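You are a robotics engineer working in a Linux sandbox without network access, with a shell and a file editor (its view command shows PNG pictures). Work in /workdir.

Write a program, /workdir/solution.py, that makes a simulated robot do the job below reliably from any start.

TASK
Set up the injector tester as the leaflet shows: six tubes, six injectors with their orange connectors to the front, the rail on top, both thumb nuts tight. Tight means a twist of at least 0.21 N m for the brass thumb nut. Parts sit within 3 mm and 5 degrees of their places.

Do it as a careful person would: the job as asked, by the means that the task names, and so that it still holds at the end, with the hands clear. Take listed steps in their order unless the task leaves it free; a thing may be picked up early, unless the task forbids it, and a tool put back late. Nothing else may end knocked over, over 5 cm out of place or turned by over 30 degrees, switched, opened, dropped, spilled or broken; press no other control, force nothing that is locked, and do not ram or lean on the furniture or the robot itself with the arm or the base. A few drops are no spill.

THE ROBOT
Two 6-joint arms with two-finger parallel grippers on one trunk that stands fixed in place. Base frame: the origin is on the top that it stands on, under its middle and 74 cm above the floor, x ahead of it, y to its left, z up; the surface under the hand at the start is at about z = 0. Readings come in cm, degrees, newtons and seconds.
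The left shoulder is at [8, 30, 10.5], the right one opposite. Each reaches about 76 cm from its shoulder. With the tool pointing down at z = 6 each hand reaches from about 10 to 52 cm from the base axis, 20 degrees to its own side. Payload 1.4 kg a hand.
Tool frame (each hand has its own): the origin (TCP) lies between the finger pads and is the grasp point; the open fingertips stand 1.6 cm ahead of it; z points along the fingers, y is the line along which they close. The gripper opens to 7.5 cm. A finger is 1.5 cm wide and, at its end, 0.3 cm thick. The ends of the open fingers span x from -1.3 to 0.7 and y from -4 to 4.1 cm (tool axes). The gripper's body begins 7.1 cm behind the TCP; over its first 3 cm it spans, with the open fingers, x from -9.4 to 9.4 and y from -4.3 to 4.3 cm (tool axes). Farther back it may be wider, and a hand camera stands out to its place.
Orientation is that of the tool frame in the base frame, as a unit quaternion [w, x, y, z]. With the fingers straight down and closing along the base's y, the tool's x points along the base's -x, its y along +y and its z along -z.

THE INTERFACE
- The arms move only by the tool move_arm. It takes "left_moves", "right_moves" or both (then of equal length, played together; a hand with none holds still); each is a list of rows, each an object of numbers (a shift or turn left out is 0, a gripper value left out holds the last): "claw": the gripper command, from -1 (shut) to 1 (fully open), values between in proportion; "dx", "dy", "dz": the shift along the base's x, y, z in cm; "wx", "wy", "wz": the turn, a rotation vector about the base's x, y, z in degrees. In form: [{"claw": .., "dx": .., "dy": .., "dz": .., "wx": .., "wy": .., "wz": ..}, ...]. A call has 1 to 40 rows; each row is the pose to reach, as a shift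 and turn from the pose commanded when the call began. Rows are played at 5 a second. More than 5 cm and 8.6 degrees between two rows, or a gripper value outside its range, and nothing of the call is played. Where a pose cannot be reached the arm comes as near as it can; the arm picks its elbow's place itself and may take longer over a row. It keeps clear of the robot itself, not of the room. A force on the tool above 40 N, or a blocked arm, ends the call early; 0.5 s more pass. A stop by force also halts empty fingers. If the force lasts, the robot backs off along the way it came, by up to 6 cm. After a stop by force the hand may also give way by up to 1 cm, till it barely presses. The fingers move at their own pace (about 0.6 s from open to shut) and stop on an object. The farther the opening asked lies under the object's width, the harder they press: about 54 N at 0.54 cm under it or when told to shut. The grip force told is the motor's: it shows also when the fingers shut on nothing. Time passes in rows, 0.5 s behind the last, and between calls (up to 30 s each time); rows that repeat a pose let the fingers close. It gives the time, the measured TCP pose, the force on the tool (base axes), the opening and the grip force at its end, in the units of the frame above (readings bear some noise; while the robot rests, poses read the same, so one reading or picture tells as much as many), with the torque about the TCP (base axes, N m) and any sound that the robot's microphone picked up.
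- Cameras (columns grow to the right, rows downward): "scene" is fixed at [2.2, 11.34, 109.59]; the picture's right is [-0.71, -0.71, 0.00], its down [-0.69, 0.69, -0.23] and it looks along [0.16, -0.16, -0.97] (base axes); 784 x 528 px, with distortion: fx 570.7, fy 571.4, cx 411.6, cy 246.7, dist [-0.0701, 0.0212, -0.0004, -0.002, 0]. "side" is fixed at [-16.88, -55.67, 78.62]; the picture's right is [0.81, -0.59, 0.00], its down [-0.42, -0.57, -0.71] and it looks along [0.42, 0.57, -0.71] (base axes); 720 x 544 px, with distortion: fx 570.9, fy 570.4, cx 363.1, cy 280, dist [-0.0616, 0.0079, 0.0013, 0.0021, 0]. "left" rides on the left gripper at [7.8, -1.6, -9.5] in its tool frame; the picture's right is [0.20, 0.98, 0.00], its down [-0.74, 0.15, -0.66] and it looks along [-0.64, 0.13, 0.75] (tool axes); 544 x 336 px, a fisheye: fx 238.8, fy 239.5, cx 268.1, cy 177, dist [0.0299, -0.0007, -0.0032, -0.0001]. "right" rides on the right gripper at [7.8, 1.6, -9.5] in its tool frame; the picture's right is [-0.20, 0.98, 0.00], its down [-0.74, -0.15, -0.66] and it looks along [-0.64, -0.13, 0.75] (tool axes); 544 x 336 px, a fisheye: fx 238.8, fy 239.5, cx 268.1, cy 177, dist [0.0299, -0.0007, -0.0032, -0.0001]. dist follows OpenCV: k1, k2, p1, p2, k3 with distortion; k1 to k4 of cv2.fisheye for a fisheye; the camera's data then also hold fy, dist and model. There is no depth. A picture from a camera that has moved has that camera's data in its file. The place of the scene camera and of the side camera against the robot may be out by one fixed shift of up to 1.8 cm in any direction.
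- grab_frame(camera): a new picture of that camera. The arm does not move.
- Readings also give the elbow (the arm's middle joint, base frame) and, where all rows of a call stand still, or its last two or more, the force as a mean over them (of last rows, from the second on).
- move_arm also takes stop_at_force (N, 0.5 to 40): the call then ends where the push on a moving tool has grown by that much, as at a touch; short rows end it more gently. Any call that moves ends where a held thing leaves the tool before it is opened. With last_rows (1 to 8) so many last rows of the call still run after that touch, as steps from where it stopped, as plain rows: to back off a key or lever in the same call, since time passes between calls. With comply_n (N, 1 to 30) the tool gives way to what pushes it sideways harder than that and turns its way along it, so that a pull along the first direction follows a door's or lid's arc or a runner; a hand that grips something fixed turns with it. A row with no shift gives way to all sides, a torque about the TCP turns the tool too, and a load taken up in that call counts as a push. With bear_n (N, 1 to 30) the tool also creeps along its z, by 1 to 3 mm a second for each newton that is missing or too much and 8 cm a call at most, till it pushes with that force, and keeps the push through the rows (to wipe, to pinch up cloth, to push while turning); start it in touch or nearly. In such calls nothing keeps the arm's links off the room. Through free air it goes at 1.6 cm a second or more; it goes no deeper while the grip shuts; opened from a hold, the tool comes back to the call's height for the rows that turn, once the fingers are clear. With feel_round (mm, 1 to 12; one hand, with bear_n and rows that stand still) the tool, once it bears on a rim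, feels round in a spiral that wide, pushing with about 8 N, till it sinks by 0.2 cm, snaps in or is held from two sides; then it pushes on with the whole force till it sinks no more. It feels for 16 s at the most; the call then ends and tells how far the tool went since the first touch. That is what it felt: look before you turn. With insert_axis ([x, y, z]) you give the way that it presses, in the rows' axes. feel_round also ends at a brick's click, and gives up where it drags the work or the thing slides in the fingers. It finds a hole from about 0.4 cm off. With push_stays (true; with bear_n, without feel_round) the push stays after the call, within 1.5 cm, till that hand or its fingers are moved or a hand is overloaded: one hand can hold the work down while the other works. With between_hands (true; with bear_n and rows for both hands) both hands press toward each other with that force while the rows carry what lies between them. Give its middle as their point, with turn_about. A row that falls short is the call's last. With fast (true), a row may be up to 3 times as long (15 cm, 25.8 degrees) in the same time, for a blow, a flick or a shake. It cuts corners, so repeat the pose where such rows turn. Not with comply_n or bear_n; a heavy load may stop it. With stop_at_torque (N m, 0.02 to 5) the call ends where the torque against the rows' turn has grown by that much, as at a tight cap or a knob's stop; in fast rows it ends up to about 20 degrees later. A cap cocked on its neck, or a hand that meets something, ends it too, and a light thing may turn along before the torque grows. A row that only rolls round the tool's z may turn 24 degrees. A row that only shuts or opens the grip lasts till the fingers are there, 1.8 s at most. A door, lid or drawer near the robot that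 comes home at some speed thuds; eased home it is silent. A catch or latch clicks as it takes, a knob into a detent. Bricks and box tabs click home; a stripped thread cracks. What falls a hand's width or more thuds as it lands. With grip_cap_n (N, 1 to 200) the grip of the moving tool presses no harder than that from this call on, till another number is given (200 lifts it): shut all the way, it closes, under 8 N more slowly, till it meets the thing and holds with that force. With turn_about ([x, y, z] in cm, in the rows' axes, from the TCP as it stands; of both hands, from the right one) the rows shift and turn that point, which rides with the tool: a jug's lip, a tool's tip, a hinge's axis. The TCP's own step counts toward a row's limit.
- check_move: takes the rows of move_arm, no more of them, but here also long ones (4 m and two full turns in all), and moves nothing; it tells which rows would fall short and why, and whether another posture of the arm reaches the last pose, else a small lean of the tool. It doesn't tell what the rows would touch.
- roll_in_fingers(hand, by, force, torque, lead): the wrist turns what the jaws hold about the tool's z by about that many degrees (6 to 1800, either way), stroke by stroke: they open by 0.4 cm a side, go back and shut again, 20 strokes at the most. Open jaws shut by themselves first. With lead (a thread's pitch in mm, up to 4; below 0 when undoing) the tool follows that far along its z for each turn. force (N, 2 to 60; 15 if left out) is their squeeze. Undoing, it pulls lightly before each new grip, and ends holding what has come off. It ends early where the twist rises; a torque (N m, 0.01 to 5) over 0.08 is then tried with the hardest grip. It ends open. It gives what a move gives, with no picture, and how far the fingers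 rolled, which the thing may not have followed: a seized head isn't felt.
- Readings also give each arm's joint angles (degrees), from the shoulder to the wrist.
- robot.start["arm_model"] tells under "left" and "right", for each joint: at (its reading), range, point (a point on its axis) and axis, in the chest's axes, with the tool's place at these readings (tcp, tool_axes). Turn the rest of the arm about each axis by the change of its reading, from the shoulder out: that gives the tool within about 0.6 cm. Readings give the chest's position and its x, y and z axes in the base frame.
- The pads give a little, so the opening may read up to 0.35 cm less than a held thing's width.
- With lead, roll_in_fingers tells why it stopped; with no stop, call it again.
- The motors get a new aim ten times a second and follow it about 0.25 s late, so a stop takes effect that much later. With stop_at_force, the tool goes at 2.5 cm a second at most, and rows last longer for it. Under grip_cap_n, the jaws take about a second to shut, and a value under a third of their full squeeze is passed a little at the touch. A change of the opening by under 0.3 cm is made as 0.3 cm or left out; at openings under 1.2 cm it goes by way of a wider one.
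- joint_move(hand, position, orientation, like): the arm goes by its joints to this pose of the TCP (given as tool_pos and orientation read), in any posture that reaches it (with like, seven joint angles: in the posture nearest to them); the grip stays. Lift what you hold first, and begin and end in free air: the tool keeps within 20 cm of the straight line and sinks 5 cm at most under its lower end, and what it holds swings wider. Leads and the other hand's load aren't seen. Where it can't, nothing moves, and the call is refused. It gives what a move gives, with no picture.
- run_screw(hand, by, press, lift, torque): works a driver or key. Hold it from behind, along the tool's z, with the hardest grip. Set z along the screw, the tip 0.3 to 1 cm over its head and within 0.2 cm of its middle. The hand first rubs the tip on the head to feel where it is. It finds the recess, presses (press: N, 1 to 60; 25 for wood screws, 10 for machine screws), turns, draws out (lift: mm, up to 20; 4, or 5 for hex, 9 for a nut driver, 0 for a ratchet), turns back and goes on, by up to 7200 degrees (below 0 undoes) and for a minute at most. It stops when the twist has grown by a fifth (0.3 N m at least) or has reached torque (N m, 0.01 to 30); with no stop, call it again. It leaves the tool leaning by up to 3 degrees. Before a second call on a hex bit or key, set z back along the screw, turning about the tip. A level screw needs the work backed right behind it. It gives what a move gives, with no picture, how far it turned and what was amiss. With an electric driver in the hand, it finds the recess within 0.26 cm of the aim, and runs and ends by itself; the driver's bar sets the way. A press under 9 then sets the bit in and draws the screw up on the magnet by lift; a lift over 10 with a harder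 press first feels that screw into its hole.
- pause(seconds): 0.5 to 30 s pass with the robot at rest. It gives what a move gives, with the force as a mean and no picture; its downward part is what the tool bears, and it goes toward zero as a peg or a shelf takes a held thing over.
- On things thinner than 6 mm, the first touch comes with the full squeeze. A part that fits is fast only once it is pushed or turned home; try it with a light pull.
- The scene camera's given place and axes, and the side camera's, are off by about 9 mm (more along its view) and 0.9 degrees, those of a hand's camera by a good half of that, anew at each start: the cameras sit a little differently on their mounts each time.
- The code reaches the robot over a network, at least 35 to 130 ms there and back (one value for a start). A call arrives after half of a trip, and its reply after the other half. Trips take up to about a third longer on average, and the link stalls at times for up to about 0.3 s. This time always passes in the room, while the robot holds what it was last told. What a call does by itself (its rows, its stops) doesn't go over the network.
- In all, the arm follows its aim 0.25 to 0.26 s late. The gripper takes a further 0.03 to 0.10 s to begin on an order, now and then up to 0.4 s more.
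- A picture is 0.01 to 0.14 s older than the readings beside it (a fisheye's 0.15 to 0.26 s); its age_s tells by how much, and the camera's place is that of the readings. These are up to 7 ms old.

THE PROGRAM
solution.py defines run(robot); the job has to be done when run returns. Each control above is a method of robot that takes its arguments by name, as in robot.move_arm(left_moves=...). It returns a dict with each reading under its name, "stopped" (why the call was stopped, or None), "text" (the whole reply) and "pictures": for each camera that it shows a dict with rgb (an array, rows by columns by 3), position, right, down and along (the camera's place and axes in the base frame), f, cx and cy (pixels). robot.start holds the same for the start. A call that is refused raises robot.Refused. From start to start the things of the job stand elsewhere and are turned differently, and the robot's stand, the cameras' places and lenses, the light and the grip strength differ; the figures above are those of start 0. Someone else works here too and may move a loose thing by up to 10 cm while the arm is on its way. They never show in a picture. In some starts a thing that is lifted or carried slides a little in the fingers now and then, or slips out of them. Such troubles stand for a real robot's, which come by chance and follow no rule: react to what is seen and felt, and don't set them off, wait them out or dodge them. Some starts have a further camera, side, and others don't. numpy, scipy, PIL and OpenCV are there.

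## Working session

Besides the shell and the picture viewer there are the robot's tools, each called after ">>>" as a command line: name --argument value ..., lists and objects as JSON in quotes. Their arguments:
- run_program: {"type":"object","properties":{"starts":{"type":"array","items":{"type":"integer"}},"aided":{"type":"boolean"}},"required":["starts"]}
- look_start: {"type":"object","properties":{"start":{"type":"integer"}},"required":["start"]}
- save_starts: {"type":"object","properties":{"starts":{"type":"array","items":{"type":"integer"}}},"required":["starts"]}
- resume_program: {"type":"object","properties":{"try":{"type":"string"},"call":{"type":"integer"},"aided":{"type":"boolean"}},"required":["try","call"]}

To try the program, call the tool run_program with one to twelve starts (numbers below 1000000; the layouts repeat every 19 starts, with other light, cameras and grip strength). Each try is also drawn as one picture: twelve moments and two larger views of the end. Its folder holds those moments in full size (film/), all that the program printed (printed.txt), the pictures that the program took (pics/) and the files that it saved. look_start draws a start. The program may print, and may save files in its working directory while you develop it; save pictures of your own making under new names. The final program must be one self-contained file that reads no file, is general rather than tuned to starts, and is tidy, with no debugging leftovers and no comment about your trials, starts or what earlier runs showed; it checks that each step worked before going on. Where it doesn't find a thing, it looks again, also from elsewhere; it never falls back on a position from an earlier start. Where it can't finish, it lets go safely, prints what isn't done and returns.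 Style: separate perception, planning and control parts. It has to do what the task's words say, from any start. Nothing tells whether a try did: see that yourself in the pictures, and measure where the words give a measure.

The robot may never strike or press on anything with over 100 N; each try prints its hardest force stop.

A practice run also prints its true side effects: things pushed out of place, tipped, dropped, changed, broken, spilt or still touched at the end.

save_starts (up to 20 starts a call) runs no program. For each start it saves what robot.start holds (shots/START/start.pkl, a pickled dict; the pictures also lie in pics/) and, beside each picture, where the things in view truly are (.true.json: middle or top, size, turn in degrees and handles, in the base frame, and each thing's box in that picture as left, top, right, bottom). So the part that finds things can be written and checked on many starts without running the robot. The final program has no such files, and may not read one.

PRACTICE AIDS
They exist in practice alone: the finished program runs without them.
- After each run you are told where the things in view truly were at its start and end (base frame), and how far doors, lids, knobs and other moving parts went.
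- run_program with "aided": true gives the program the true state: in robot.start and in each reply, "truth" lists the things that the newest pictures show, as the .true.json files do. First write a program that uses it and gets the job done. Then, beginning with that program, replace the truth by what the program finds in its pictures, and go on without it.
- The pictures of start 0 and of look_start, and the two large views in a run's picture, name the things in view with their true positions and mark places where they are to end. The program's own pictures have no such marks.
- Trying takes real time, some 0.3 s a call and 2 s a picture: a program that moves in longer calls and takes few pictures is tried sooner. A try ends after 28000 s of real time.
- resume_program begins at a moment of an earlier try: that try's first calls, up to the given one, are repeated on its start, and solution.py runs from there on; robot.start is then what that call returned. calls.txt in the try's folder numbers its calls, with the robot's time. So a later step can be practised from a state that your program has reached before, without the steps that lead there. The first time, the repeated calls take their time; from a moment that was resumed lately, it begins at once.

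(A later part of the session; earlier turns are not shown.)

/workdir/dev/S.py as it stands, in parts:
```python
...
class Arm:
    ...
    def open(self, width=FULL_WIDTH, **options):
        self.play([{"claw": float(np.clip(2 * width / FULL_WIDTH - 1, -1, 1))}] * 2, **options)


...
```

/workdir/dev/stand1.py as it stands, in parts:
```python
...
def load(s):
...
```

```bash
cd /workdir; ls runs/041_start408 runs/041_start408/pics | head -20; ls runs/041_start408/pics | wc -l; cat dev/src/87_square.py; cat dev/src/90_job.py
```

```text
runs/041_start408:
calls.txt
film
film.png
pics
printed.txt
solution.py

runs/041_start408/pics:
000_left.json
000_left.png
000_right.json
000_right.png
000_scene.json
000_scene.png
000_side.json
000_side.png
001_left.json
001_left.png
004_right.json
384
# ======================================================================================
# Control: squaring the connectors
# ======================================================================================

CONNECTOR_WIDTH = 1.4


def looks_turned(eyes, arm, slot):
    """Whether a hand's camera shows that the connector of a placed injector is turned away from the front."""
    sight, injector = eyes.look(arm), eyes.bench.part(INJECTORS, slot)
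    match = eyes.locate(sight, injector, spread(0.05, np.array([0.5, 0.5, 10])), (INJECTORS, slot))
    note('SPIN', slot, tw(injector.pose, match.pose)[5], match.quality, 'true', (tr('injector', injector.position + [-.7, 0, 3.4]) or [0, 0])[1] + 90)  #D
    return match.quality > 0.5 and abs(twist_between(injector.pose, match.pose)[5]) > 4.5 * DEG


def square_connector(scout, slot):
    """Pinch the connector of an injector under the rail: the flat pads set it straight.

    Returns whether it is straight, by the opening and by sight; it can only be looked at if no hand reaches it.
    """
    rig, bench = scout.rig, scout.bench
    spaces = [Space(hand, rig.calibration, bench.obstacles((INJECTORS, slot)), parked_berth(hand), PINCH_WIDTH)
              for hand in HANDS]
    if not (plan := plan_pinch(spaces, bench.seat(INJECTORS, slot))):
        return not scout.inspect([(INJECTORS, slot)])
    arm, pinch = rig.arms[plan[0]], plan[1]
    scout.park(rig.other(arm))
    scout.travel(arm, bench.seat(INJECTORS, slot) @ pinch @ PINCH_BACK)
    arm.open(PINCH_WIDTH)
    looks_turned(scout.eyes, arm, slot)  #D
    scout.eyes.look(arm)
    for _ in range(3):
        tool = bench.seat(INJECTORS, slot) @ pinch
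        arm.move_to(tool)
        arm.settle(tool, 0.07)
        arm.open(0)
        misfit = abs(arm.width - CONNECTOR_WIDTH)
        note('SHUT', arm.width, arm.force, tw(tool, arm.tool), tilt_of(pinch) / DEG)  #D
        arm.open(PINCH_WIDTH)
        arm.move_to(tool @ PINCH_BACK)
        turned = looks_turned(scout.eyes, arm, slot)
        if misfit < 0.035 and not turned:
            break
    return misfit < 0.1 and not turned


# ======================================================================================
# Control: the job
# ======================================================================================

# The outer places come first, while there is room for the hand beside them.
PLACES = [*[(kind, slot) for kind in (TUBES, INJECTORS) for slot in (0, 5, 1, 4, 2, 3)],
          (RAILS, 0), (NUTS, 0), (NUTS, 1)]
TRIES_PER_STEP = 14


class Job:
    """The steps of the job in their order, and what is done when one of them fails."""

    def __init__(self, robot):
        self.rig = Rig(robot)
        self.bench = Bench(self.rig.calibration)
        self.eyes = Eyes(self.rig, self.bench)
        self.scout = Scout(self.rig, self.bench, self.eyes)
        self.failed_holds = collections.defaultdict(list)
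        self.done, self.straight = set(), {}
        self.last_seen = None
        *parts, rail, left_nut, right_nut = [(self.install, *place) for place in PLACES]
        # The tight rail clamps some injectors and lets others turn, so they are squared before and after.
        before, after = [[(self.square, slot, stage) for slot in range(INJECTORS.number)]
                         for stage in ("loose", "tight")]
        # One nut that is tightened alone levers the rail up, so both are run down first and tightened by turns.
        self.steps = [(self.prepare,), *parts, (self.inspect, (INJECTORS,)), rail, (self.inspect, (RAILS, INJECTORS)),
                      *before, left_nut, (self.turn_nut, 0, "run down"), right_nut,
                      (self.turn_nut, 1, "tighten"), (self.turn_nut, 0, "tighten"),
                      *after, (self.turn_nut, 1, "prove"), (self.turn_nut, 0, "prove")]

    def prepare(self):
        """Clear the scene camera's view, find the things and calibrate the arms."""
        arms = list(self.rig.arms.values())
        for arm in arms:
            found = self.eyes.find_mount(arm)
            self.fly(arm, park_pose(arm.hand))
            if not found:
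                self.eyes.find_mount(arm)
        if not (self.eyes.find_stand() or any(self.seek_stand(arm) for arm in arms)):
            raise Trouble("the stand is not to be seen")
        self.survey_anew()
        for arm in reversed(arms):
            self.scout.calibrate(arm)
            self.scout.park(arm)
        self.survey_anew()
        self.scout.settle_doubts()
        self.scout.search(self.bench.stand.position)

    def fly(self, arm, pose):
        """Go to a pose above everything, as long as it is not known where things are."""
        arm.move(self.rig.space(arm, []).way(arm.tool, pose, STUD_TOP + 3) or [])

    def seek_stand(self, arm):
        """Look for the stand with a hand's camera from high above the bench."""
        for heading in DEG * np.array([-45, 0]) * SIDE[arm.hand]:
            self.fly(arm, tool_pose(arm_base(arm.hand) + rot_z(heading) @ [36, 0, 17], heading, 30 * DEG))
            if found := self.eyes.find_stand(arm):
                break
        self.fly(arm, park_pose(arm.hand))
        return found

    def survey_anew(self):
        """Take the loose things from the scene picture; they are believed unless there are too many of a kind.

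        The holder is known by the injectors in it.
        """
        self.bench.things.clear()
        self.eyes.survey(STANDING)
        for holder in self.bench.loose(HOLDERS):
            if all(holder.distance(injector.surface).min() > 1 for injector in self.bench.loose(INJECTORS)):
                self.bench.things.remove(holder)
        for thing in self.bench.things:
            if len(self.bench.loose(thing.kind)) <= thing.kind.number:
                thing.trust = BELIEVED

    def transfer(self, things, targets, failed):
        """Move one of some things toward one of some stations. Returns the carrier's arm, the thing and its station."""
        plan = plan_transfer(self.bench, things, targets, failed[1:]) or plan_clearing(self.bench, things, failed[1:])
        if plan is None:
            for thing in things:
                thing.trust = DOUBTED
            raise Trouble(f"no hand can take the {things[0].kind.name} as it lies")
        note('== PLAN', plan.hold.kind.name, plan.hold.hand, 'grip', GRIPS[plan.hold.kind].index(plan.hold.grip), plan.cost, pz(plan.origin.part.pose), '->', pz(plan.target.part.pose), plan.pick.tool[:3, 2])  #D
        carrier = Carrier(self.scout, plan)
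        try:
            return carrier.arm, carrier.run(), plan.target
        except Trouble:
            failed.append(plan.hold)
            raise
        finally:
            self.last_seen = carrier.arm.tool[:3, 3]

    def install(self, kind, slot):
        """Take a loose part of a kind and put it in its place, or where it can be taken better."""
        bench = self.bench
        if kind in (TUBES, INJECTORS) and (RAILS, 0) in bench.placed:
            bench.loosen(RAILS, 0, bench.part(RAILS, 0).pose)
        if kind is not RAILS and (rails := bench.occupants(RAILS, bench.seat(RAILS, 0))):
            self.transfer(rails, resting_places(bench, RAILS), [])
            return
        if kind in bench.missing() and self.find_lost(kind, slot):
            return
        seat = Station(bench, kind, bench.seat(kind, slot), plays=(1.2, 0.7) if kind is INJECTORS else (0.7,))
        things = [thing for thing in bench.loose(kind) if bench.is_in_stand(thing.pose)] or bench.loose(kind)
        if not things:
            raise Trouble(f"no loose {kind.name} is to be found")
        arm, thing, station = self.transfer(things, [seat], self.failed_holds[kind, slot])
        if station is seat:
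            bench.things.remove(thing)
            bench.put(kind, slot)
            self.check_placing(arm, kind, slot)
        else:
            thing.trust = DOUBTED
            self.scout.settle_doubts()

    def check_placing(self, arm, kind, slot):
        """Check a part from the hand that has just let go of it, which sees best how an injector is turned."""
        sight = self.eyes.look(arm)
        overlay('placed', sight.picture, self.bench.obstacles(), sight.screens)  #D
        match, seated = self.eyes.check_part(sight, kind, slot, spin_deg=2.4)
        if not seated and kind is INJECTORS and match.quality > 0.8:
            self.bench.loosen(kind, slot, match.pose)
        elif seated or kind is RAILS or self.verify([(kind, slot)]):
            return
        raise Trouble(f"the {kind.name} does not sit right")

    def find_lost(self, kind, slot):
        """Search for a lost part. Returns whether it has fallen into its place."""
        origin = self.bench.stand.position if self.last_seen is None else self.last_seen
        if np.linalg.norm(origin[:2] - self.bench.seat(kind, slot)[:2, 3]) < 4:
            self.bench.put(kind, slot)
            if self.verify([(kind, slot)]):
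                return True
        self.scout.search(origin)
        return False

    def verify(self, keys):
        """Whether some placed parts show in their places; those that do not count as loose again.

        Injectors that have turned under the rail are left to be squared.
        """
        amiss = self.scout.inspect(keys, 20 if (RAILS, 0) in self.bench.placed else 3.5)
        for (kind, slot), match in amiss.items():
            note('NOT SEATED', kind.name, slot)  #D
            self.bench.loosen(kind, slot, match.pose if is_seen(kind, match) else None)
        return not amiss

    def inspect(self, kinds):
        if not self.verify([key for key in self.bench.placed if key[0] in kinds]):
            raise Trouble("a part does not sit right")

    def turn_nut(self, slot, stage):
        turner = NutTurner(self.scout, slot)
        if not turner.arrive():
            self.bench.loosen(NUTS, slot, None)
            raise Trouble("the nut is not on its stud")
        turner.run_down()
        if stage != "run down":
            turner.tighten()
        turner.leave()

    def square(self, slot, stage):
        self.straight[stage, slot] = square_connector(self.scout, slot)

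    def take_stock(self):
        """After a trouble, find out how things stand."""
        for arm in sorted(self.rig.arms.values(), key=lambda arm: -arm.tool[2, 3]):
            self.scout.park(arm)
        self.eyes.survey(FALLEN)
        self.scout.settle_doubts()

    def open_steps(self):
        """The steps that are still to be done; a part that has come loose opens the checks after it again."""
        steps = []
        for step in self.steps:
            if step[1:] not in self.bench.placed if step[0] == self.install else steps or step not in self.done:
                self.done.discard(step)
                steps.append(step)
        return steps

    def work(self):
        """Carry out the open steps. Whatever goes wrong in one, stock is taken and it is tried again."""
        restore(self)  #D
        tries, trouble = collections.Counter(), None
        while (steps := self.open_steps()) and tries[steps[0]] < TRIES_PER_STEP:
            keep(self)  #D
            tries[steps[0]] += 1
            action, *arguments = steps[0]
            try:
                if trouble and action != self.prepare:
                    self.take_stock()
                trouble = None
                action(*arguments)
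                self.done.add(steps[0])
            except Exception as new_trouble:
                trouble = new_trouble
                if not isinstance(trouble, Trouble): note('TROUBLE BUG', _tb.format_exc())  #D
                note('TROUBLE', trouble, snd(self.rig.readings))  #D
        self.finish(trouble)

    def finish(self, trouble):
        """Take the hands away and tell what is not done."""
        for arm in self.rig.arms.values():
            with contextlib.suppress(Trouble):
                if arm.reading("grasp_force") > 5:
                    arm.open(arm.width + 1.5)
                self.scout.park(arm)
        for kind, count in collections.Counter(kind for kind, slot in PLACES
                                               if (kind, slot) not in self.bench.placed).items():
            print(f"Not done: {kind.name}, {count} of {kind.number} not in place.")
        if self.open_steps():
            print(f"Not done: the connectors and the thumb nuts have not passed their last check ({trouble}).")
        elif turned := [slot + 1 for slot in range(INJECTORS.number) if not self.straight["tight", slot]]:
            print(f"Not done: the connectors of injectors {turned} do not come straight to the front.")
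        else:
            print("All steps are carried out.")


def run(robot):
    Job(robot).work()
```

```bash
cd /workdir; cat dev/src/85_nuts.py; head -c 1500 runs/041_start408/calls.txt
```

```text
# ======================================================================================
# Control: turning the nuts
# ======================================================================================

PITCH = 0.125
TIGHT = 0.21
FIRM = 0.44
SWING_PLAY = 1.6


class NutTurner:
    """Turns the nut on one stud, stroke by stroke."""

    def __init__(self, scout, slot):
        self.scout, self.bench, self.eyes, self.slot = scout, scout.bench, scout.eyes, slot
        rig, top = scout.rig, self.bench.seat(NUTS, slot)
        self.width = NUT_RIM.width + SWING_PLAY
        spaces = [Space(hand, rig.calibration, self.bench.obstacles((NUTS, slot)), parked_berth(hand), self.width)
                  for hand in HANDS]
        strokes = [stroke for space in spaces
                   for stroke in plan_strokes(space, top, shifted(top, (RAIL_TOP - top[2, 3]) * UP))]
        if not strokes:
            raise Trouble("no hand can turn the nut")
        self.stroke = max(strokes, key=lambda stroke: stroke.merit)
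        self.arm = rig.arms[self.stroke.hand]
        note('stroke', slot, self.stroke.hand, self.stroke.tilt / DEG, self.stroke.headings[[0, -1]] / DEG)  #D

    @property
    def tools(self):
        return self.stroke.tools(self.bench.part(NUTS, self.slot).pose)

    @property
    def index(self):
        """Which of the stroke's poses the tool is nearest to."""
        return int(np.argmax([tool[:3, 1] @ self.arm.tool[:3, 1] for tool in self.tools]))

    @property
    def gap(self):
        return self.bench.part(NUTS, self.slot).position[2] - RAIL_TOP

    def swing_to(self, index):
        """Lead the open fingers round the nut."""
        steps = np.linspace(self.index, index, int(abs(index - self.index) / 1.5) + 2)
        self.arm.move([self.tools[k] for k in steps[1:].round().astype(int)])

    def measure(self):
        """Find how high the nut sits. Returns whether it was seen."""
        sight, nut = self.eyes.look(self.arm), self.bench.part(NUTS, self.slot)
        match = self.eyes.locate(sight, nut, spread(np.array([0.02, 0.02, 0.2]), 0.2), (NUTS, self.slot))
        note('nut', match.quality, match.pose[2, 3], tr(' nut', nut.position), tr('rail', nut.position))  #D
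        if match.quality > 0.35:
            self.bench.put(NUTS, self.slot, max(match.pose[2, 3], RAIL_TOP) - SEAT_Z[NUTS])
        if match.quality < 0.5: overlay('nut', sight.picture, self.bench.obstacles(), sight.screens)  #D
        return match.quality > 0.35

    def arrive(self):
        """Bring the open fingers round the nut. Returns whether it is seen or felt there."""
        middle = self.tools[len(self.tools) // 2]
        self.scout.park(self.scout.rig.other(self.arm))
        self.scout.travel(self.arm, shifted(middle, 3 * UP))
        self.arm.open(self.width)
        seen = self.measure()
        self.arm.move_to(self.tools[len(self.tools) // 2])
        if seen or self.measure():
            return True
        felt = self.shut()
        self.arm.open(self.width)
        return felt

    def shut(self):
        self.arm.open(0)
        return NUT_RIM.is_felt(self.arm.width)

    def leave(self):
        self.swing_to(len(self.tools) // 2)
        self.measure()
        self.arm.move_to(shifted(self.arm.tool, 3 * UP))

    @contextlib.contextmanager
    def gripping(self):
        """Take the nut at the start of the stroke, and let go of it afterwards."""
        self.swing_to(0)
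        self.arm.settle(self.tools[0], 0.18)
        try:
            if not self.shut():
                raise Trouble("the fingers missed the nut")
            yield
        finally:
            self.arm.open(self.width)

    def run_down(self):
        """Turn the nut down until it nearly touches the rail."""
        lead, press = PITCH * self.stroke.angle / (2 * np.pi), 0.1
        while (count := min(5, int((self.gap - 0.08) / lead))) > 0:
            before = self.gap
            for _ in range(count):
                sink = (press if before > 0.55 else lead / 2) * UP
                with self.gripping():
                    stopped = self.arm.follow([shifted(tool, -sink) for tool in self.tools[2::2]], stop_at_torque=0.3)
                    note('turn', self.arm.twist, self.arm.force, stopped or '')  #D
                if stopped:
                    break
            self.measure()
            if stopped and self.gap < 0.25:
                return
            if before - self.gap < 0.3 * count * lead:
                press += 0.1
                if press > 0.55:
                    raise Trouble("the nut does not run down its thread")

    def idle_twist(self):
        """What the joints' friction adds to the twist, felt on a part of the stroke with open fingers."""
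        twists = []
        self.swing_to(0)
        for tool in self.tools[2:11:2]:
            self.arm.move([tool])
            twists.append(self.arm.twist)
        return np.mean(twists[1:])

    def tighten(self):
        """Turn the nut in short steps until it resists firmly right after a new grip.

        Late in a stroke the strain in the wrist adds to the twist, so only the first steps count as proof.
        Weak fingers slip before the twist is firm; so less will do each time that it is well over tight.
        """
        idle, wanted = self.idle_twist(), FIRM
        for _ in range(14):
            twists = [0.0]
            with self.gripping():
                for tool in self.tools[2::2]:
                    self.arm.move([tool])
                    twists.append(self.arm.twist - idle)
                    if sorted(twists)[-2] > FIRM:
                        break
            proved = sorted(twists[:5])[-2]
            note('twists', idle, np.array(twists), tr(' nut', self.arm.tool[:3, 3]))  #D
            if proved > 1.3 * TIGHT:
                if proved > wanted:
                    return
                wanted -= 0.03
        raise Trouble("the nut does not get tight")


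1 0.1 s grab_frame
2 7.2 s move_arm
3 7.3 s grab_frame
4 15.3 s move_arm
5 19.7 s move_arm
6 19.8 s grab_frame
7 21.5 s grab_frame
8 27.5 s grab_frame
9 36.3 s move_arm
10 44.1 s move_arm
11 47.3 s move_arm
12 47.4 s grab_frame
13 55.8 s move_arm
14 55.9 s grab_frame
15 61.7 s move_arm
16 61.8 s grab_frame
17 70.6 s move_arm
18 72.8 s move_arm
19 73.0 s grab_frame
20 78.7 s move_arm
21 78.8 s grab_frame
22 87.5 s move_arm
23 88.9 s move_arm
24 89.0 s grab_frame
25 97.1 s move_arm
26 102.7 s move_arm
27 103.5 s grab_frame
28 112.1 s move_arm
29 114.9 s move_arm
30 115.0 s grab_frame
31 122.6 s move_arm
32 122.7 s grab_frame
33 128.6 s move_arm
34 128.7 s grab_frame
35 135.3 s move_arm
36 135.4 s grab_frame
37 142.3 s move_arm
38 142.4 s grab_frame
39 148.8 s move_arm
40 148.9 s grab_frame
41 157.2 s move_arm
42 162.8 s move_arm
43 162.9 s grab_frame
44 173.8 s move_arm
45 178.6 s move_arm
46 178.7 s grab_frame
47 182.6 s move_arm
48 182.7 s grab_frame
49 183.2 s grab_frame
50 191.6 s move_arm
51 198.8 s move_arm
52 207.0 s move_arm
53 213.6 s move_arm
54 213.7 s grab_frame
55 222.3 s move_arm
56 222.4 s grab_frame
57 232.2 s move_arm
58 236.0 s move_arm
59 237.2 s move_arm
60 242.4 s move_arm
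61 243.4 s move_arm
62 243.5 s grab_frame
63 245.3 s move_arm
64 245.4 s grab_frame
65 246.7 s move_arm
66 246.8 s grab_frame
67 248.3 s move_arm
68 249.5 s move_arm
69 250.7 s move_arm
70 250.7 s grab_frame
71 259.1 s move_arm
72 262.1 s move_arm
73 262.2 s grab_frame
74 263.8 s move_arm
```

View /workdir/runs/041_start408/film.png

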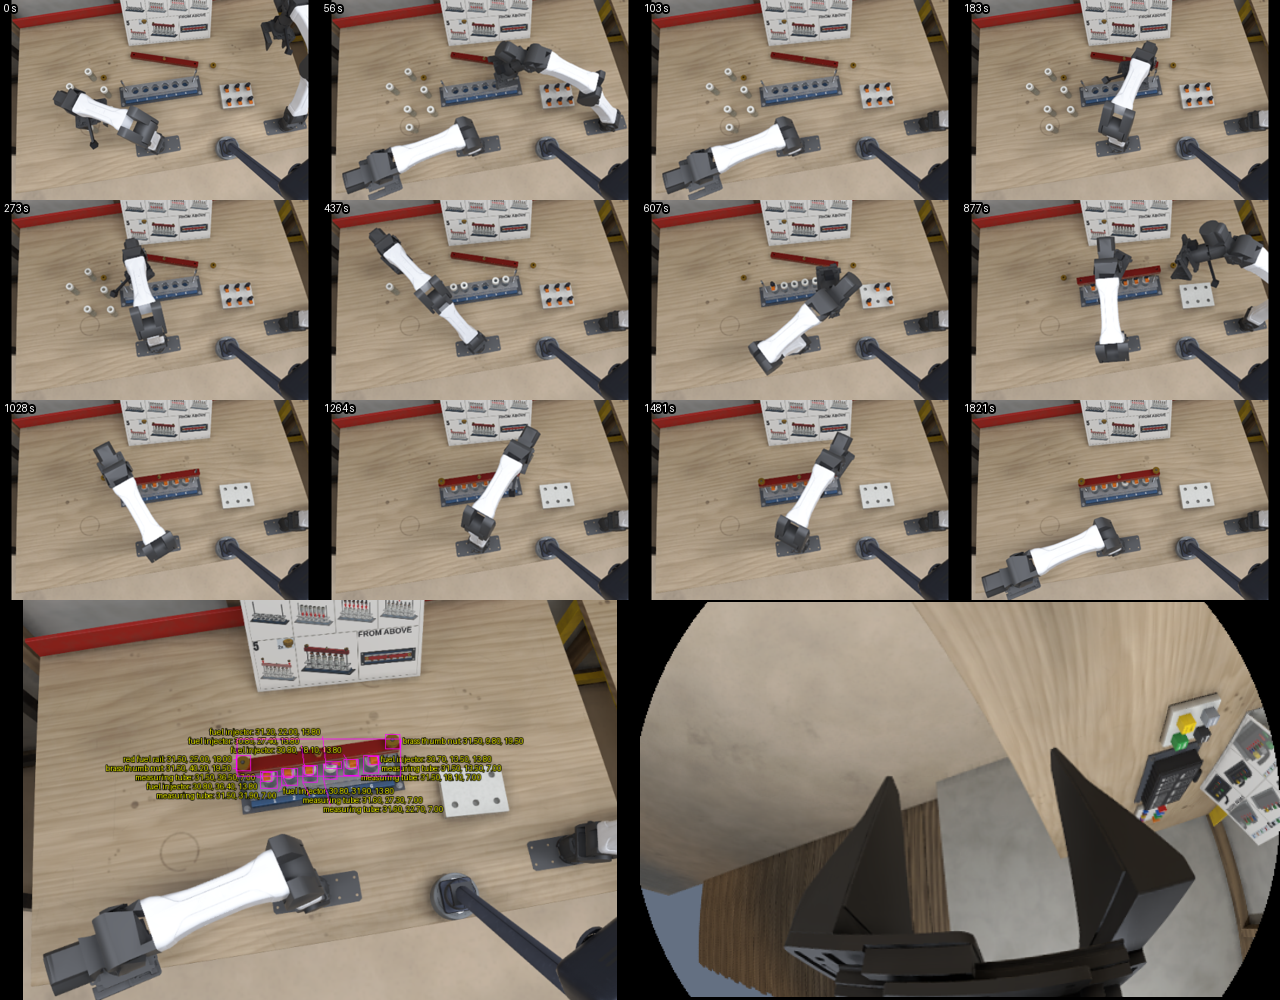

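```bash
cd /workdir; cat dev/hook.py; cat dev/probe.sh; cat dev/p0.py; grep -n "PINCH" -A0 dev/src/*.py | head -30; sed -n '/^PINCH_WIDTH/,/^def plan_strokes/p' dev/src/62_grasp.py | head -80
```

```text
# ---- dev hook ----
import pickle as _pk, time as _tm, traceback as _tb, os as _os
np.set_printoptions(suppress=True,linewidth=170,precision=2)
class _H: log=[]; notes=[]; npic=0; ncall=0; truth=None; replay=None; out='.'; k=0
def note(*a):
    s=f'[{_H.ncall}] '+' '.join(f'{x:.2f}' if isinstance(x,(float,np.floating)) else str(x) for x in a); _H.notes.append(s)
def tw(a,b):
    t=twist_between(a,b); return np.r_[t[:3],t[3:]/DEG]
def pz(p): return np.r_[p[:3,3],yaw_of(p)/DEG,tilt_of(p)/DEG]
def overlay(tag,pic,bodies,screens=(),sc=2):
    a=cv2.resize((255*np.clip(pic.colours,0,1)).astype(np.uint8)[:,:,::-1],None,fx=sc,fy=sc,interpolation=cv2.INTER_CUBIC)
    o=Outline(pic,bodies,screens,np.eye(4))
    if len(o):
        for p,f,c in zip(o.pixels,*o.edges(2)):
            cv2.circle(a,tuple(int(v) for v in ((p+.5)*sc-.5)*16),10,(0,255,0) if abs(f)<1.2 and c>.15 else (255,0,255),-1,cv2.LINE_AA,4)
    _H.k+=1
    cv2.imwrite(f'{_H.out}/o{_H.ncall:04d}_{tag}.jpg',a[::-1,::-1] if pic.fisheye else a,[1,85])
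class _Proxy:
    def __init__(s,robot): s._r=robot; s.start=robot.start; s.Refused=robot.Refused; s._keep('start',{},robot.start,0)
    def _keep(s,name,kw,r,dt):
        r=dict(r); 
        if r.get('pictures'): r['pictures']={c:{**p,'rgb':cv2.imencode('.png',np.asarray(p['rgb']))[1]} for c,p in r['pictures'].items()}
        if r.get('truth'): _H.truth=r['truth']
        _H.log.append((name,kw,r,dt))
    def __getattr__(s,name):
        f=getattr(s._r,name)
        def g(**kw):
            t=_tm.time(); r=f(**kw); _H.ncall+=1; s._keep(name,kw,r,_tm.time()-t); return r
        return g
def _kinds(): return {k.name:k for k in (LEAFLETS,HOLDERS,RAILS,TUBES,INJECTORS,NUTS)}
def keep(job):
    _pk.dump(dict(cal=job.rig.calibration.__dict__,mounts={h:a.mount for h,a in job.rig.arms.items()},scene=job.eyes.scene_in_stand,placed={(k.name,s):p for (k,s),p in job.bench.placed.items()},bal={c:b.__dict__ for c,b in job.rig.balances.items()},
      done=[i for i,st in enumerate(job.steps) if st in job.done],last=job.last_seen,things=[(t.kind.name,t.pose,t.trust) for t in job.bench.things]),open(f'{_H.out}/state{_H.ncall:04d}.pkl','wb'))
    open(f'{_H.out}/notes.txt','w').write('\n'.join(_H.notes)+'\n')
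def restore(job):
    import base64
    _H.job=job
    if globals().get('_STATE'):
        s=_pk.loads(base64.b64decode(_STATE));K=_kinds();job.rig.calibration.__dict__.update(s['cal']);job.eyes.scene_in_stand=s['scene'];[job.rig.balances[c].__dict__.update(b) for c,b in s.get('bal',{}).items()]
        job.done={job.steps[i] for i in s.get('done',[0])};job.last_seen=s.get('last')
        for h,a in job.rig.arms.items(): a.mount=s['mounts'][h]
        job.bench.placed={(K[k],i):p for (k,i),p in s['placed'].items()};job.bench.things=[Thing(K[t[0]],t[1],t[2] if len(t)>2 else 1) for t in s.get('things',[])]
        if 'left_tool_pos' not in job.rig.readings: job.rig.readings=job.rig.robot.pause(seconds=.5)
    if 'setup' in globals(): setup(job)
def tr(name,p):
    t=[t for t in _H.truth or [] if name[-4:] in t['name'] and 'holder' not in t['name']]
    t=min(t,key=lambda t:np.linalg.norm(np.array(t['centre'])-p),default=None)
    return t and (t['centre'],t['yaw'],t['tilt'],t['foot_top_z'])
def snd(r): return [l for l in r['text'].split('\n') if not l.startswith(('left_','right_','chest','time_s','stopped in'))and 'allow a turn' not in l]
_run=run
_H.fits=[];_SN={id(globals()[n]):n for n in ('STAND','TUBE','INJECTOR','RAIL','NUT','HOLDER','LEAFLET')}
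_gs=gripper_shape
def gripper_shape(h,w):
    s=_gs(h,w);_SN[id(s)]=f'gripper_shape({h!r},{float(w)})';return s
_fo=fit_outline
def fit_outline(picture,bodies,screens,frame,cov):
    m=_fo(picture,bodies,screens,frame,cov)
    if picture.fisheye: _H.fits.append(dict(call=picture.call,pose=picture.pose,gain=picture.colours[100,200]/picture.raw[100,200],bodies=[(_SN.get(id(b.shape)),b.pose) for b in bodies],screens=[(_SN.get(id(b.shape)),b.pose) for b in screens],frame=frame,cov=cov,result=m.pose,q=m.quality))
    return m
_pi=Picture.__init__
def _pinit(s,d): _pi(s,d);s.call=_H.ncall
Picture.__init__=_pinit
def run(robot):
    t=_tm.time()
    try: _run(_Proxy(robot))
    except Exception: note(_tb.format_exc()); print(_tb.format_exc()[-700:])
    finally:
        note('calls',_H.ncall,'real',_tm.time()-t,'in calls',sum(x[3] for x in _H.log))
        open(f'{_H.out}/notes.txt','w').write('\n'.join(_H.notes)+'\n')
        if not _H.replay: _pk.dump(_H.log,open('log.pkl','wb'));_pk.dump(_H.fits,open('fits.pkl','wb'))
        print('\n'.join(n[:80] for n in _H.notes if ('] TROUBLE' in n or 'NOT SEATED' in n) and 'injected' not in n)[-330:],_H.notes[-1])

#!/bin/bash
# probe.sh p7.py [state.pkl]  -> solution.py
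cd /workdir/dev; ./mk.sh; cat S.py $1 hook.py > ../solution.py
if [ -n "$2" ]; then echo "_STATE='$(base64 -w0 $2)'" >> ../solution.py; fi
python3 -m py_compile ../solution.py
dev/src/62_grasp.py:154:PINCHES = [tool_pose([x, 0, z], 0, tilt * DEG) @ make_pose([0, 0, -1.6])
--
dev/src/62_grasp.py:156:PINCH_BACK = make_pose([0, 0, -2.5])
dev/src/62_grasp.py:157:PINCH_WIDTH = 3.6
--
dev/src/62_grasp.py:162:    for pinch in PINCHES:
--
dev/src/62_grasp.py:165:                                                 for pose in (tool, tool @ PINCH_BACK))]
--
dev/src/87_square.py:22:    spaces = [Space(hand, rig.calibration, bench.obstacles((INJECTORS, slot)), parked_berth(hand), PINCH_WIDTH)
--
dev/src/87_square.py:28:    scout.travel(arm, bench.seat(INJECTORS, slot) @ pinch @ PINCH_BACK)
dev/src/87_square.py:29:    arm.open(PINCH_WIDTH)
--
dev/src/87_square.py:39:        arm.open(PINCH_WIDTH)
dev/src/87_square.py:40:        arm.move_to(tool @ PINCH_BACK)
PINCH_WIDTH = 3.6


def plan_pinch(spaces, injector):
    """The best hand and pinch for the connector of an injector at a pose, or None."""
    for pinch in PINCHES:
        tool = injector @ pinch
        free = [space for space in spaces if all(space.slack(pose) > 3 and space.gap(pose) > 0.15
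                                                 for pose in (tool, tool @ PINCH_BACK))]
        if free:
            return max(free, key=lambda space: space.slack(tool)).hand, pinch
    return None
```

```bash
cd /workdir; ls runs/041_start408/pics/*.png | xargs -n1 basename | tr '\n' ' ' | tail -c 1500; echo; cat runs/041_start408/pics/$(ls runs/041_start408/pics | grep json | tail -1); echo; awk '{print $1, $2, $4}' runs/041_start408/calls.txt | tail -130 | sed 's/move_arm/m/; s/grab_frame/G/' | tr '\n' ';'
```

```text
 265_left.png 268_left.png 283_left.png 286_left.png 290_left.png 292_left.png 293_left.png 298_left.png 301_left.png 304_left.png 306_left.png 317_left.png 320_left.png 324_left.png 326_left.png 329_left.png 333_left.png 336_left.png 348_left.png 351_left.png 354_left.png 356_left.png 359_left.png 362_left.png 365_left.png 368_left.png 370_left.png 380_left.png 384_left.png 388_left.png 390_left.png 393_left.png 396_left.png 408_left.png 411_left.png 414_left.png 416_left.png 418_left.png 421_left.png 424_left.png 426_left.png 438_left.png 441_left.png 444_left.png 446_left.png 449_left.png 452_left.png 465_left.png 468_left.png 471_left.png 474_left.png 479_left.png 481_left.png 484_left.png 488_left.png 489_right.png 494_left.png 495_right.png 500_left.png 501_right.png 516_left.png 517_right.png 520_left.png 525_left.png 528_left.png 533_left.png 537_left.png 543_left.png 546_left.png 553_left.png 556_left.png 562_left.png 565_left.png 571_left.png 574_left.png 581_left.png 585_left.png 587_left.png 589_left.png 592_left.png 595_left.png 598_left.png 608_left.png 611_left.png 614_left.png 638_left.png 660_left.png 684_left.png 694_left.png 696_left.png 700_left.png 702_left.png 705_left.png 708_left.png 711_left.png 722_left.png 725_left.png 728_left.png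 753_left.png 778_left.png 804_left.png 879_left.png 884_left.png 933_left.png 937_left.png 944_left.png 952_left.png 955_left.png 961_left.png 964_left.png 970_left.png 973_left.png 982_left.png 991_left.png 997_left.png 
{"position": [14.62, 20.01, 14.93], "right": [-0.1154, 0.9675, -0.225], "down": [-0.2525, 0.1905, 0.9486], "along": [0.9607, 0.1663, 0.2223], "f": 238.8, "cx": 268.1, "cy": 177.0, "fy": 239.5, "dist": [0.0299, -0.0007, -0.0032, -0.0001], "model": "fisheye", "age_s": 0.202}
883 1642.3 m;884 1643.5 m;885 1644.7 m;886 1645.9 m;887 1646.0 G;888 1647.7 m;889 1648.7 m;890 1649.7 m;891 1650.7 m;892 1651.9 m;893 1653.1 m;894 1654.3 m;895 1654.3 G;896 1658.9 m;897 1659.9 m;898 1660.0 G;899 1661.8 m;900 1662.8 m;901 1664.0 m;902 1665.2 m;903 1666.4 m;904 1666.5 G;905 1671.3 m;906 1672.3 m;907 1672.5 G;908 1674.3 m;909 1675.7 m;910 1677.3 m;911 1678.5 m;912 1679.7 m;913 1679.8 G;914 1683.9 m;915 1684.9 m;916 1685.0 G;917 1686.8 m;918 1687.7 m;919 1688.7 m;920 1689.7 m;921 1690.7 m;922 1691.9 m;923 1693.1 m;924 1694.3 m;925 1694.4 G;926 1696.4 m;927 1697.6 m;928 1698.6 m;929 1699.5 m;930 1700.6 m;931 1702.0 m;932 1703.6 m;933 1704.8 m;934 1704.9 G;935 1706.8 m;936 1707.8 m;937 1708.9 m;938 1710.3 m;939 1711.5 m;940 1711.6 G;941 1715.2 m;942 1716.2 m;943 1716.3 G;944 1718.1 m;945 1719.1 m;946 1720.1 m;947 1721.2 m;948 1722.5 m;949 1723.7 m;950 1723.8 G;951 1727.2 m;952 1728.2 m;953 1728.2 G;954 1730.0 m;955 1731.0 m;956 1732.0 m;957 1733.0 m;958 1734.0 m;959 1735.2 m;960 1736.8 m;961 1738.0 m;962 1738.1 G;963 1746.0 m;964 1747.2 m;965 1747.3 G;966 1749.0 m;967 1752.0 m;968 1753.0 m;969 1754.2 m;970 1755.2 m;971 1756.4 m;972 1757.6 m;973 1759.8 m;974 1761.0 m;975 1762.0 m;976 1763.2 m;977 1764.3 m;978 1765.3 m;979 1766.3 m;980 1767.5 m;981 1769.8 m;982 1770.8 m;983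 1772.0 m;984 1772.9 m;985 1774.1 m;986 1775.3 m;987 1776.5 m;988 1778.8 m;989 1778.9 G;990 1780.6 m;991 1788.0 m;992 1789.0 m;993 1789.1 G;994 1790.5 m;995 1793.5 m;996 1794.5 m;997 1795.8 m;998 1796.8 m;999 1797.8 m;1000 1798.7 m;1001 1800.9 m;1002 1802.2 m;1003 1803.2 m;1004 1804.4 m;1005 1805.4 m;1006 1806.6 m;1007 1807.8 m;1008 1809.7 m;1009 1809.8 G;1010 1811.5 m;1011 1819.7 m;1012 1820.7 m;
```

```bash
cd /workdir; cat > dev/sheet.py <<'EOF'
import sys,cv2,numpy as np,glob,json
run=sys.argv[1]; lo,hi=int(sys.argv[2]),int(sys.argv[3]); cols=int(sys.argv[4]) if len(sys.argv)>4 else 4
fs=[f for f in sorted(glob.glob(f'runs/{run}/pics/*.png'),key=lambda f:int(f.split('/')[-1].split('_')[0])) if lo<=int(f.split('/')[-1].split('_')[0])<=hi]
ims=[]
for f in fs:
    a=cv2.imread(f); d=json.load(open(f[:-4]+'.json'))
    if d.get('model')=='fisheye' and d['down'][2]>0: a=a[::-1,::-1].copy()
    a=cv2.resize(a,(400,247),interpolation=cv2.INTER_AREA); cv2.putText(a,f.split('/')[-1][:-4],(4,16),0,.55,(0,255,255),2); ims.append(a)
while len(ims)%cols: ims.append(ims[0]*0)
cv2.imwrite('v/a.png',np.vstack([np.hstack(ims[i:i+cols]) for i in range(0,len(ims),cols)]))
EOF
python3 dev/sheet.py 041_start408 870 1000; cp v/a.png v/b.png; python3 dev/sheet.py 041_start408 518 600
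```

```text
(no output)
```

View /workdir/v/b.png

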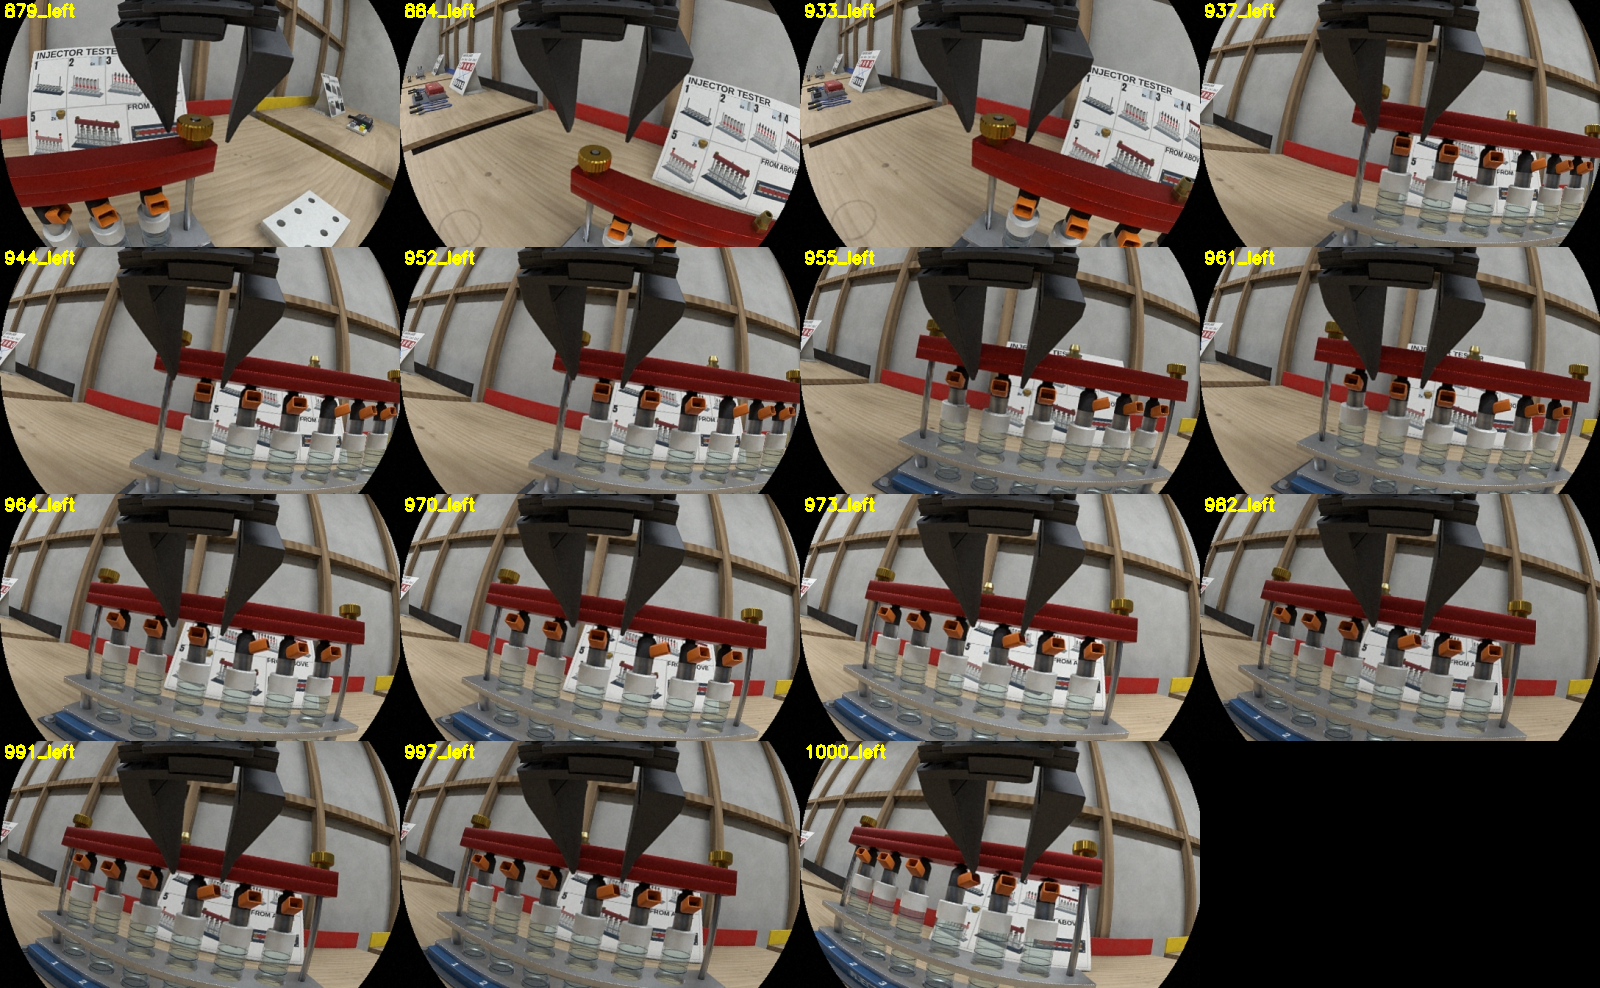

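View /workdir/v/a.png

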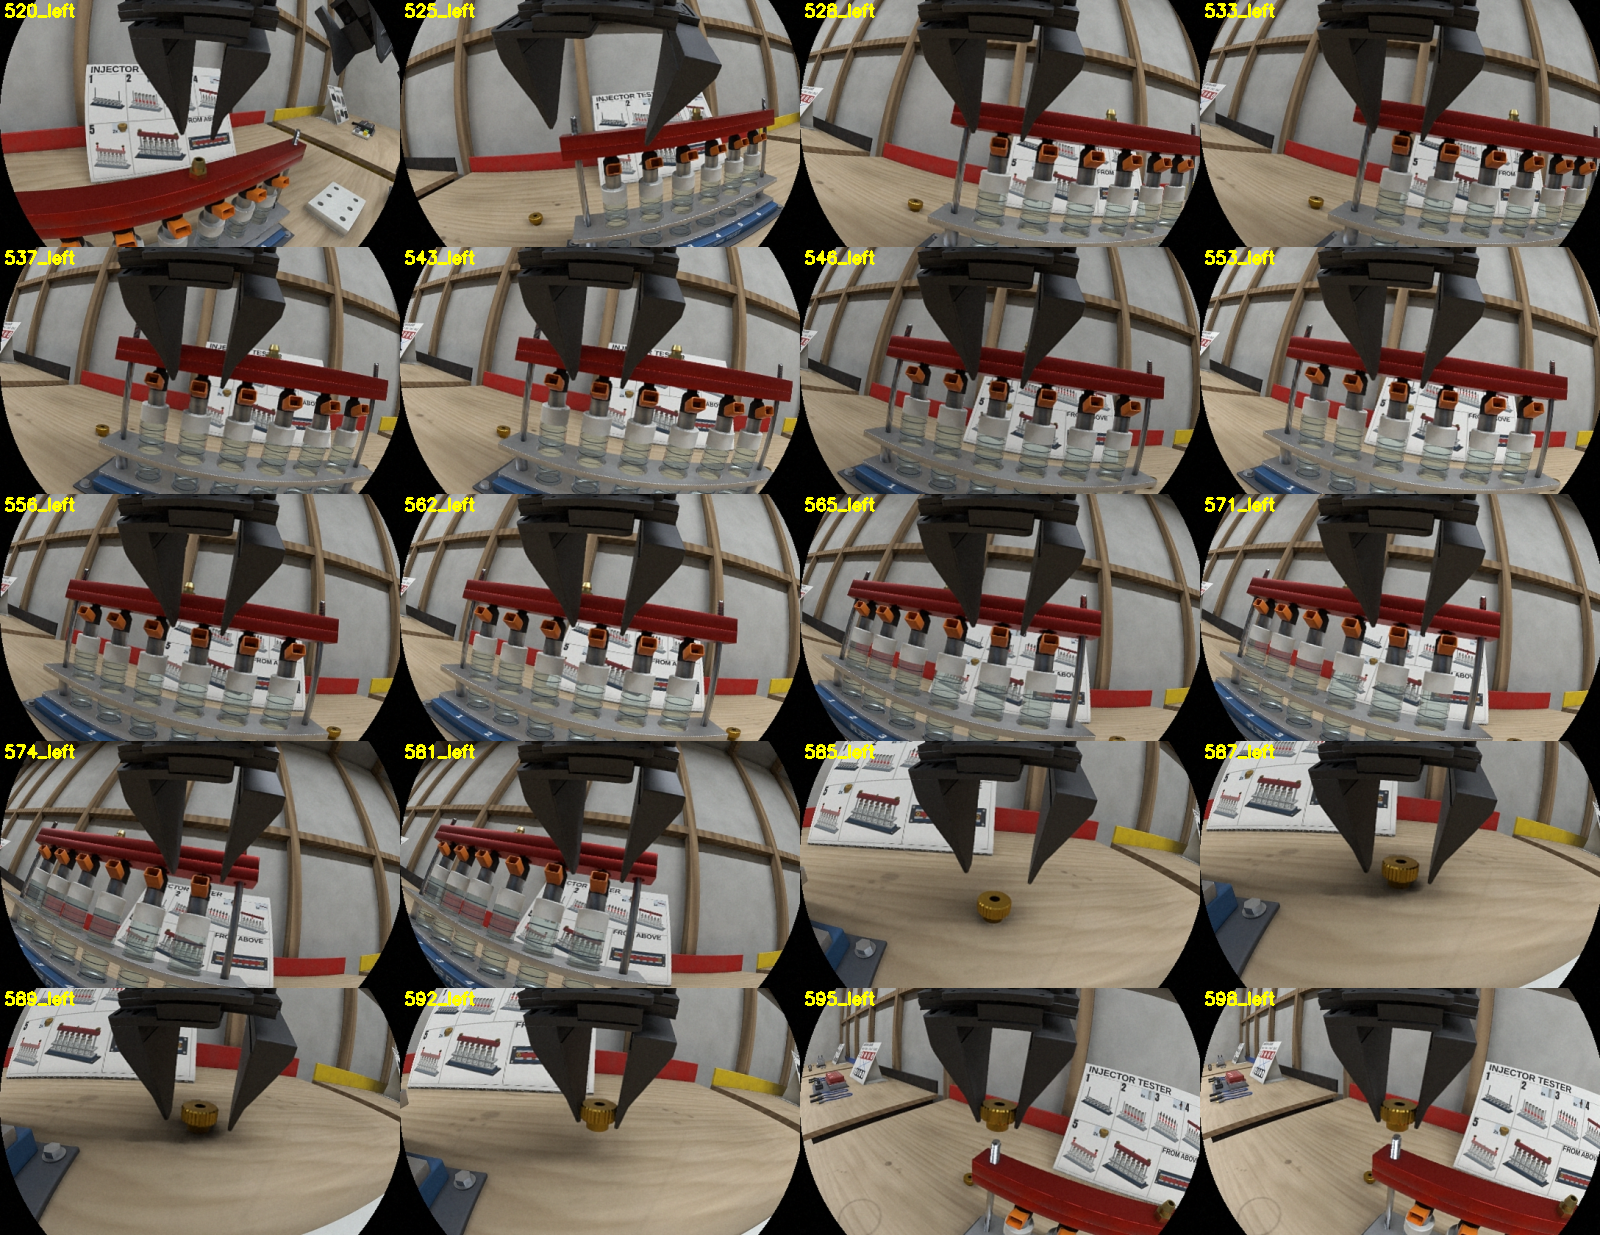

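```bash
cd /workdir; cp v/a.png v/c.png; cat > /tmp/x.sh <<'EOF'
sed -i "s#'v/a.png'#(sys.argv[5] if len(sys.argv)>5 else 'v/a.png')#" dev/sheet.py
EOF
sh /tmp/x.sh; python3 dev/sheet.py 041_start408 690 880 4 v/b.png
```

```text
(no output)
```

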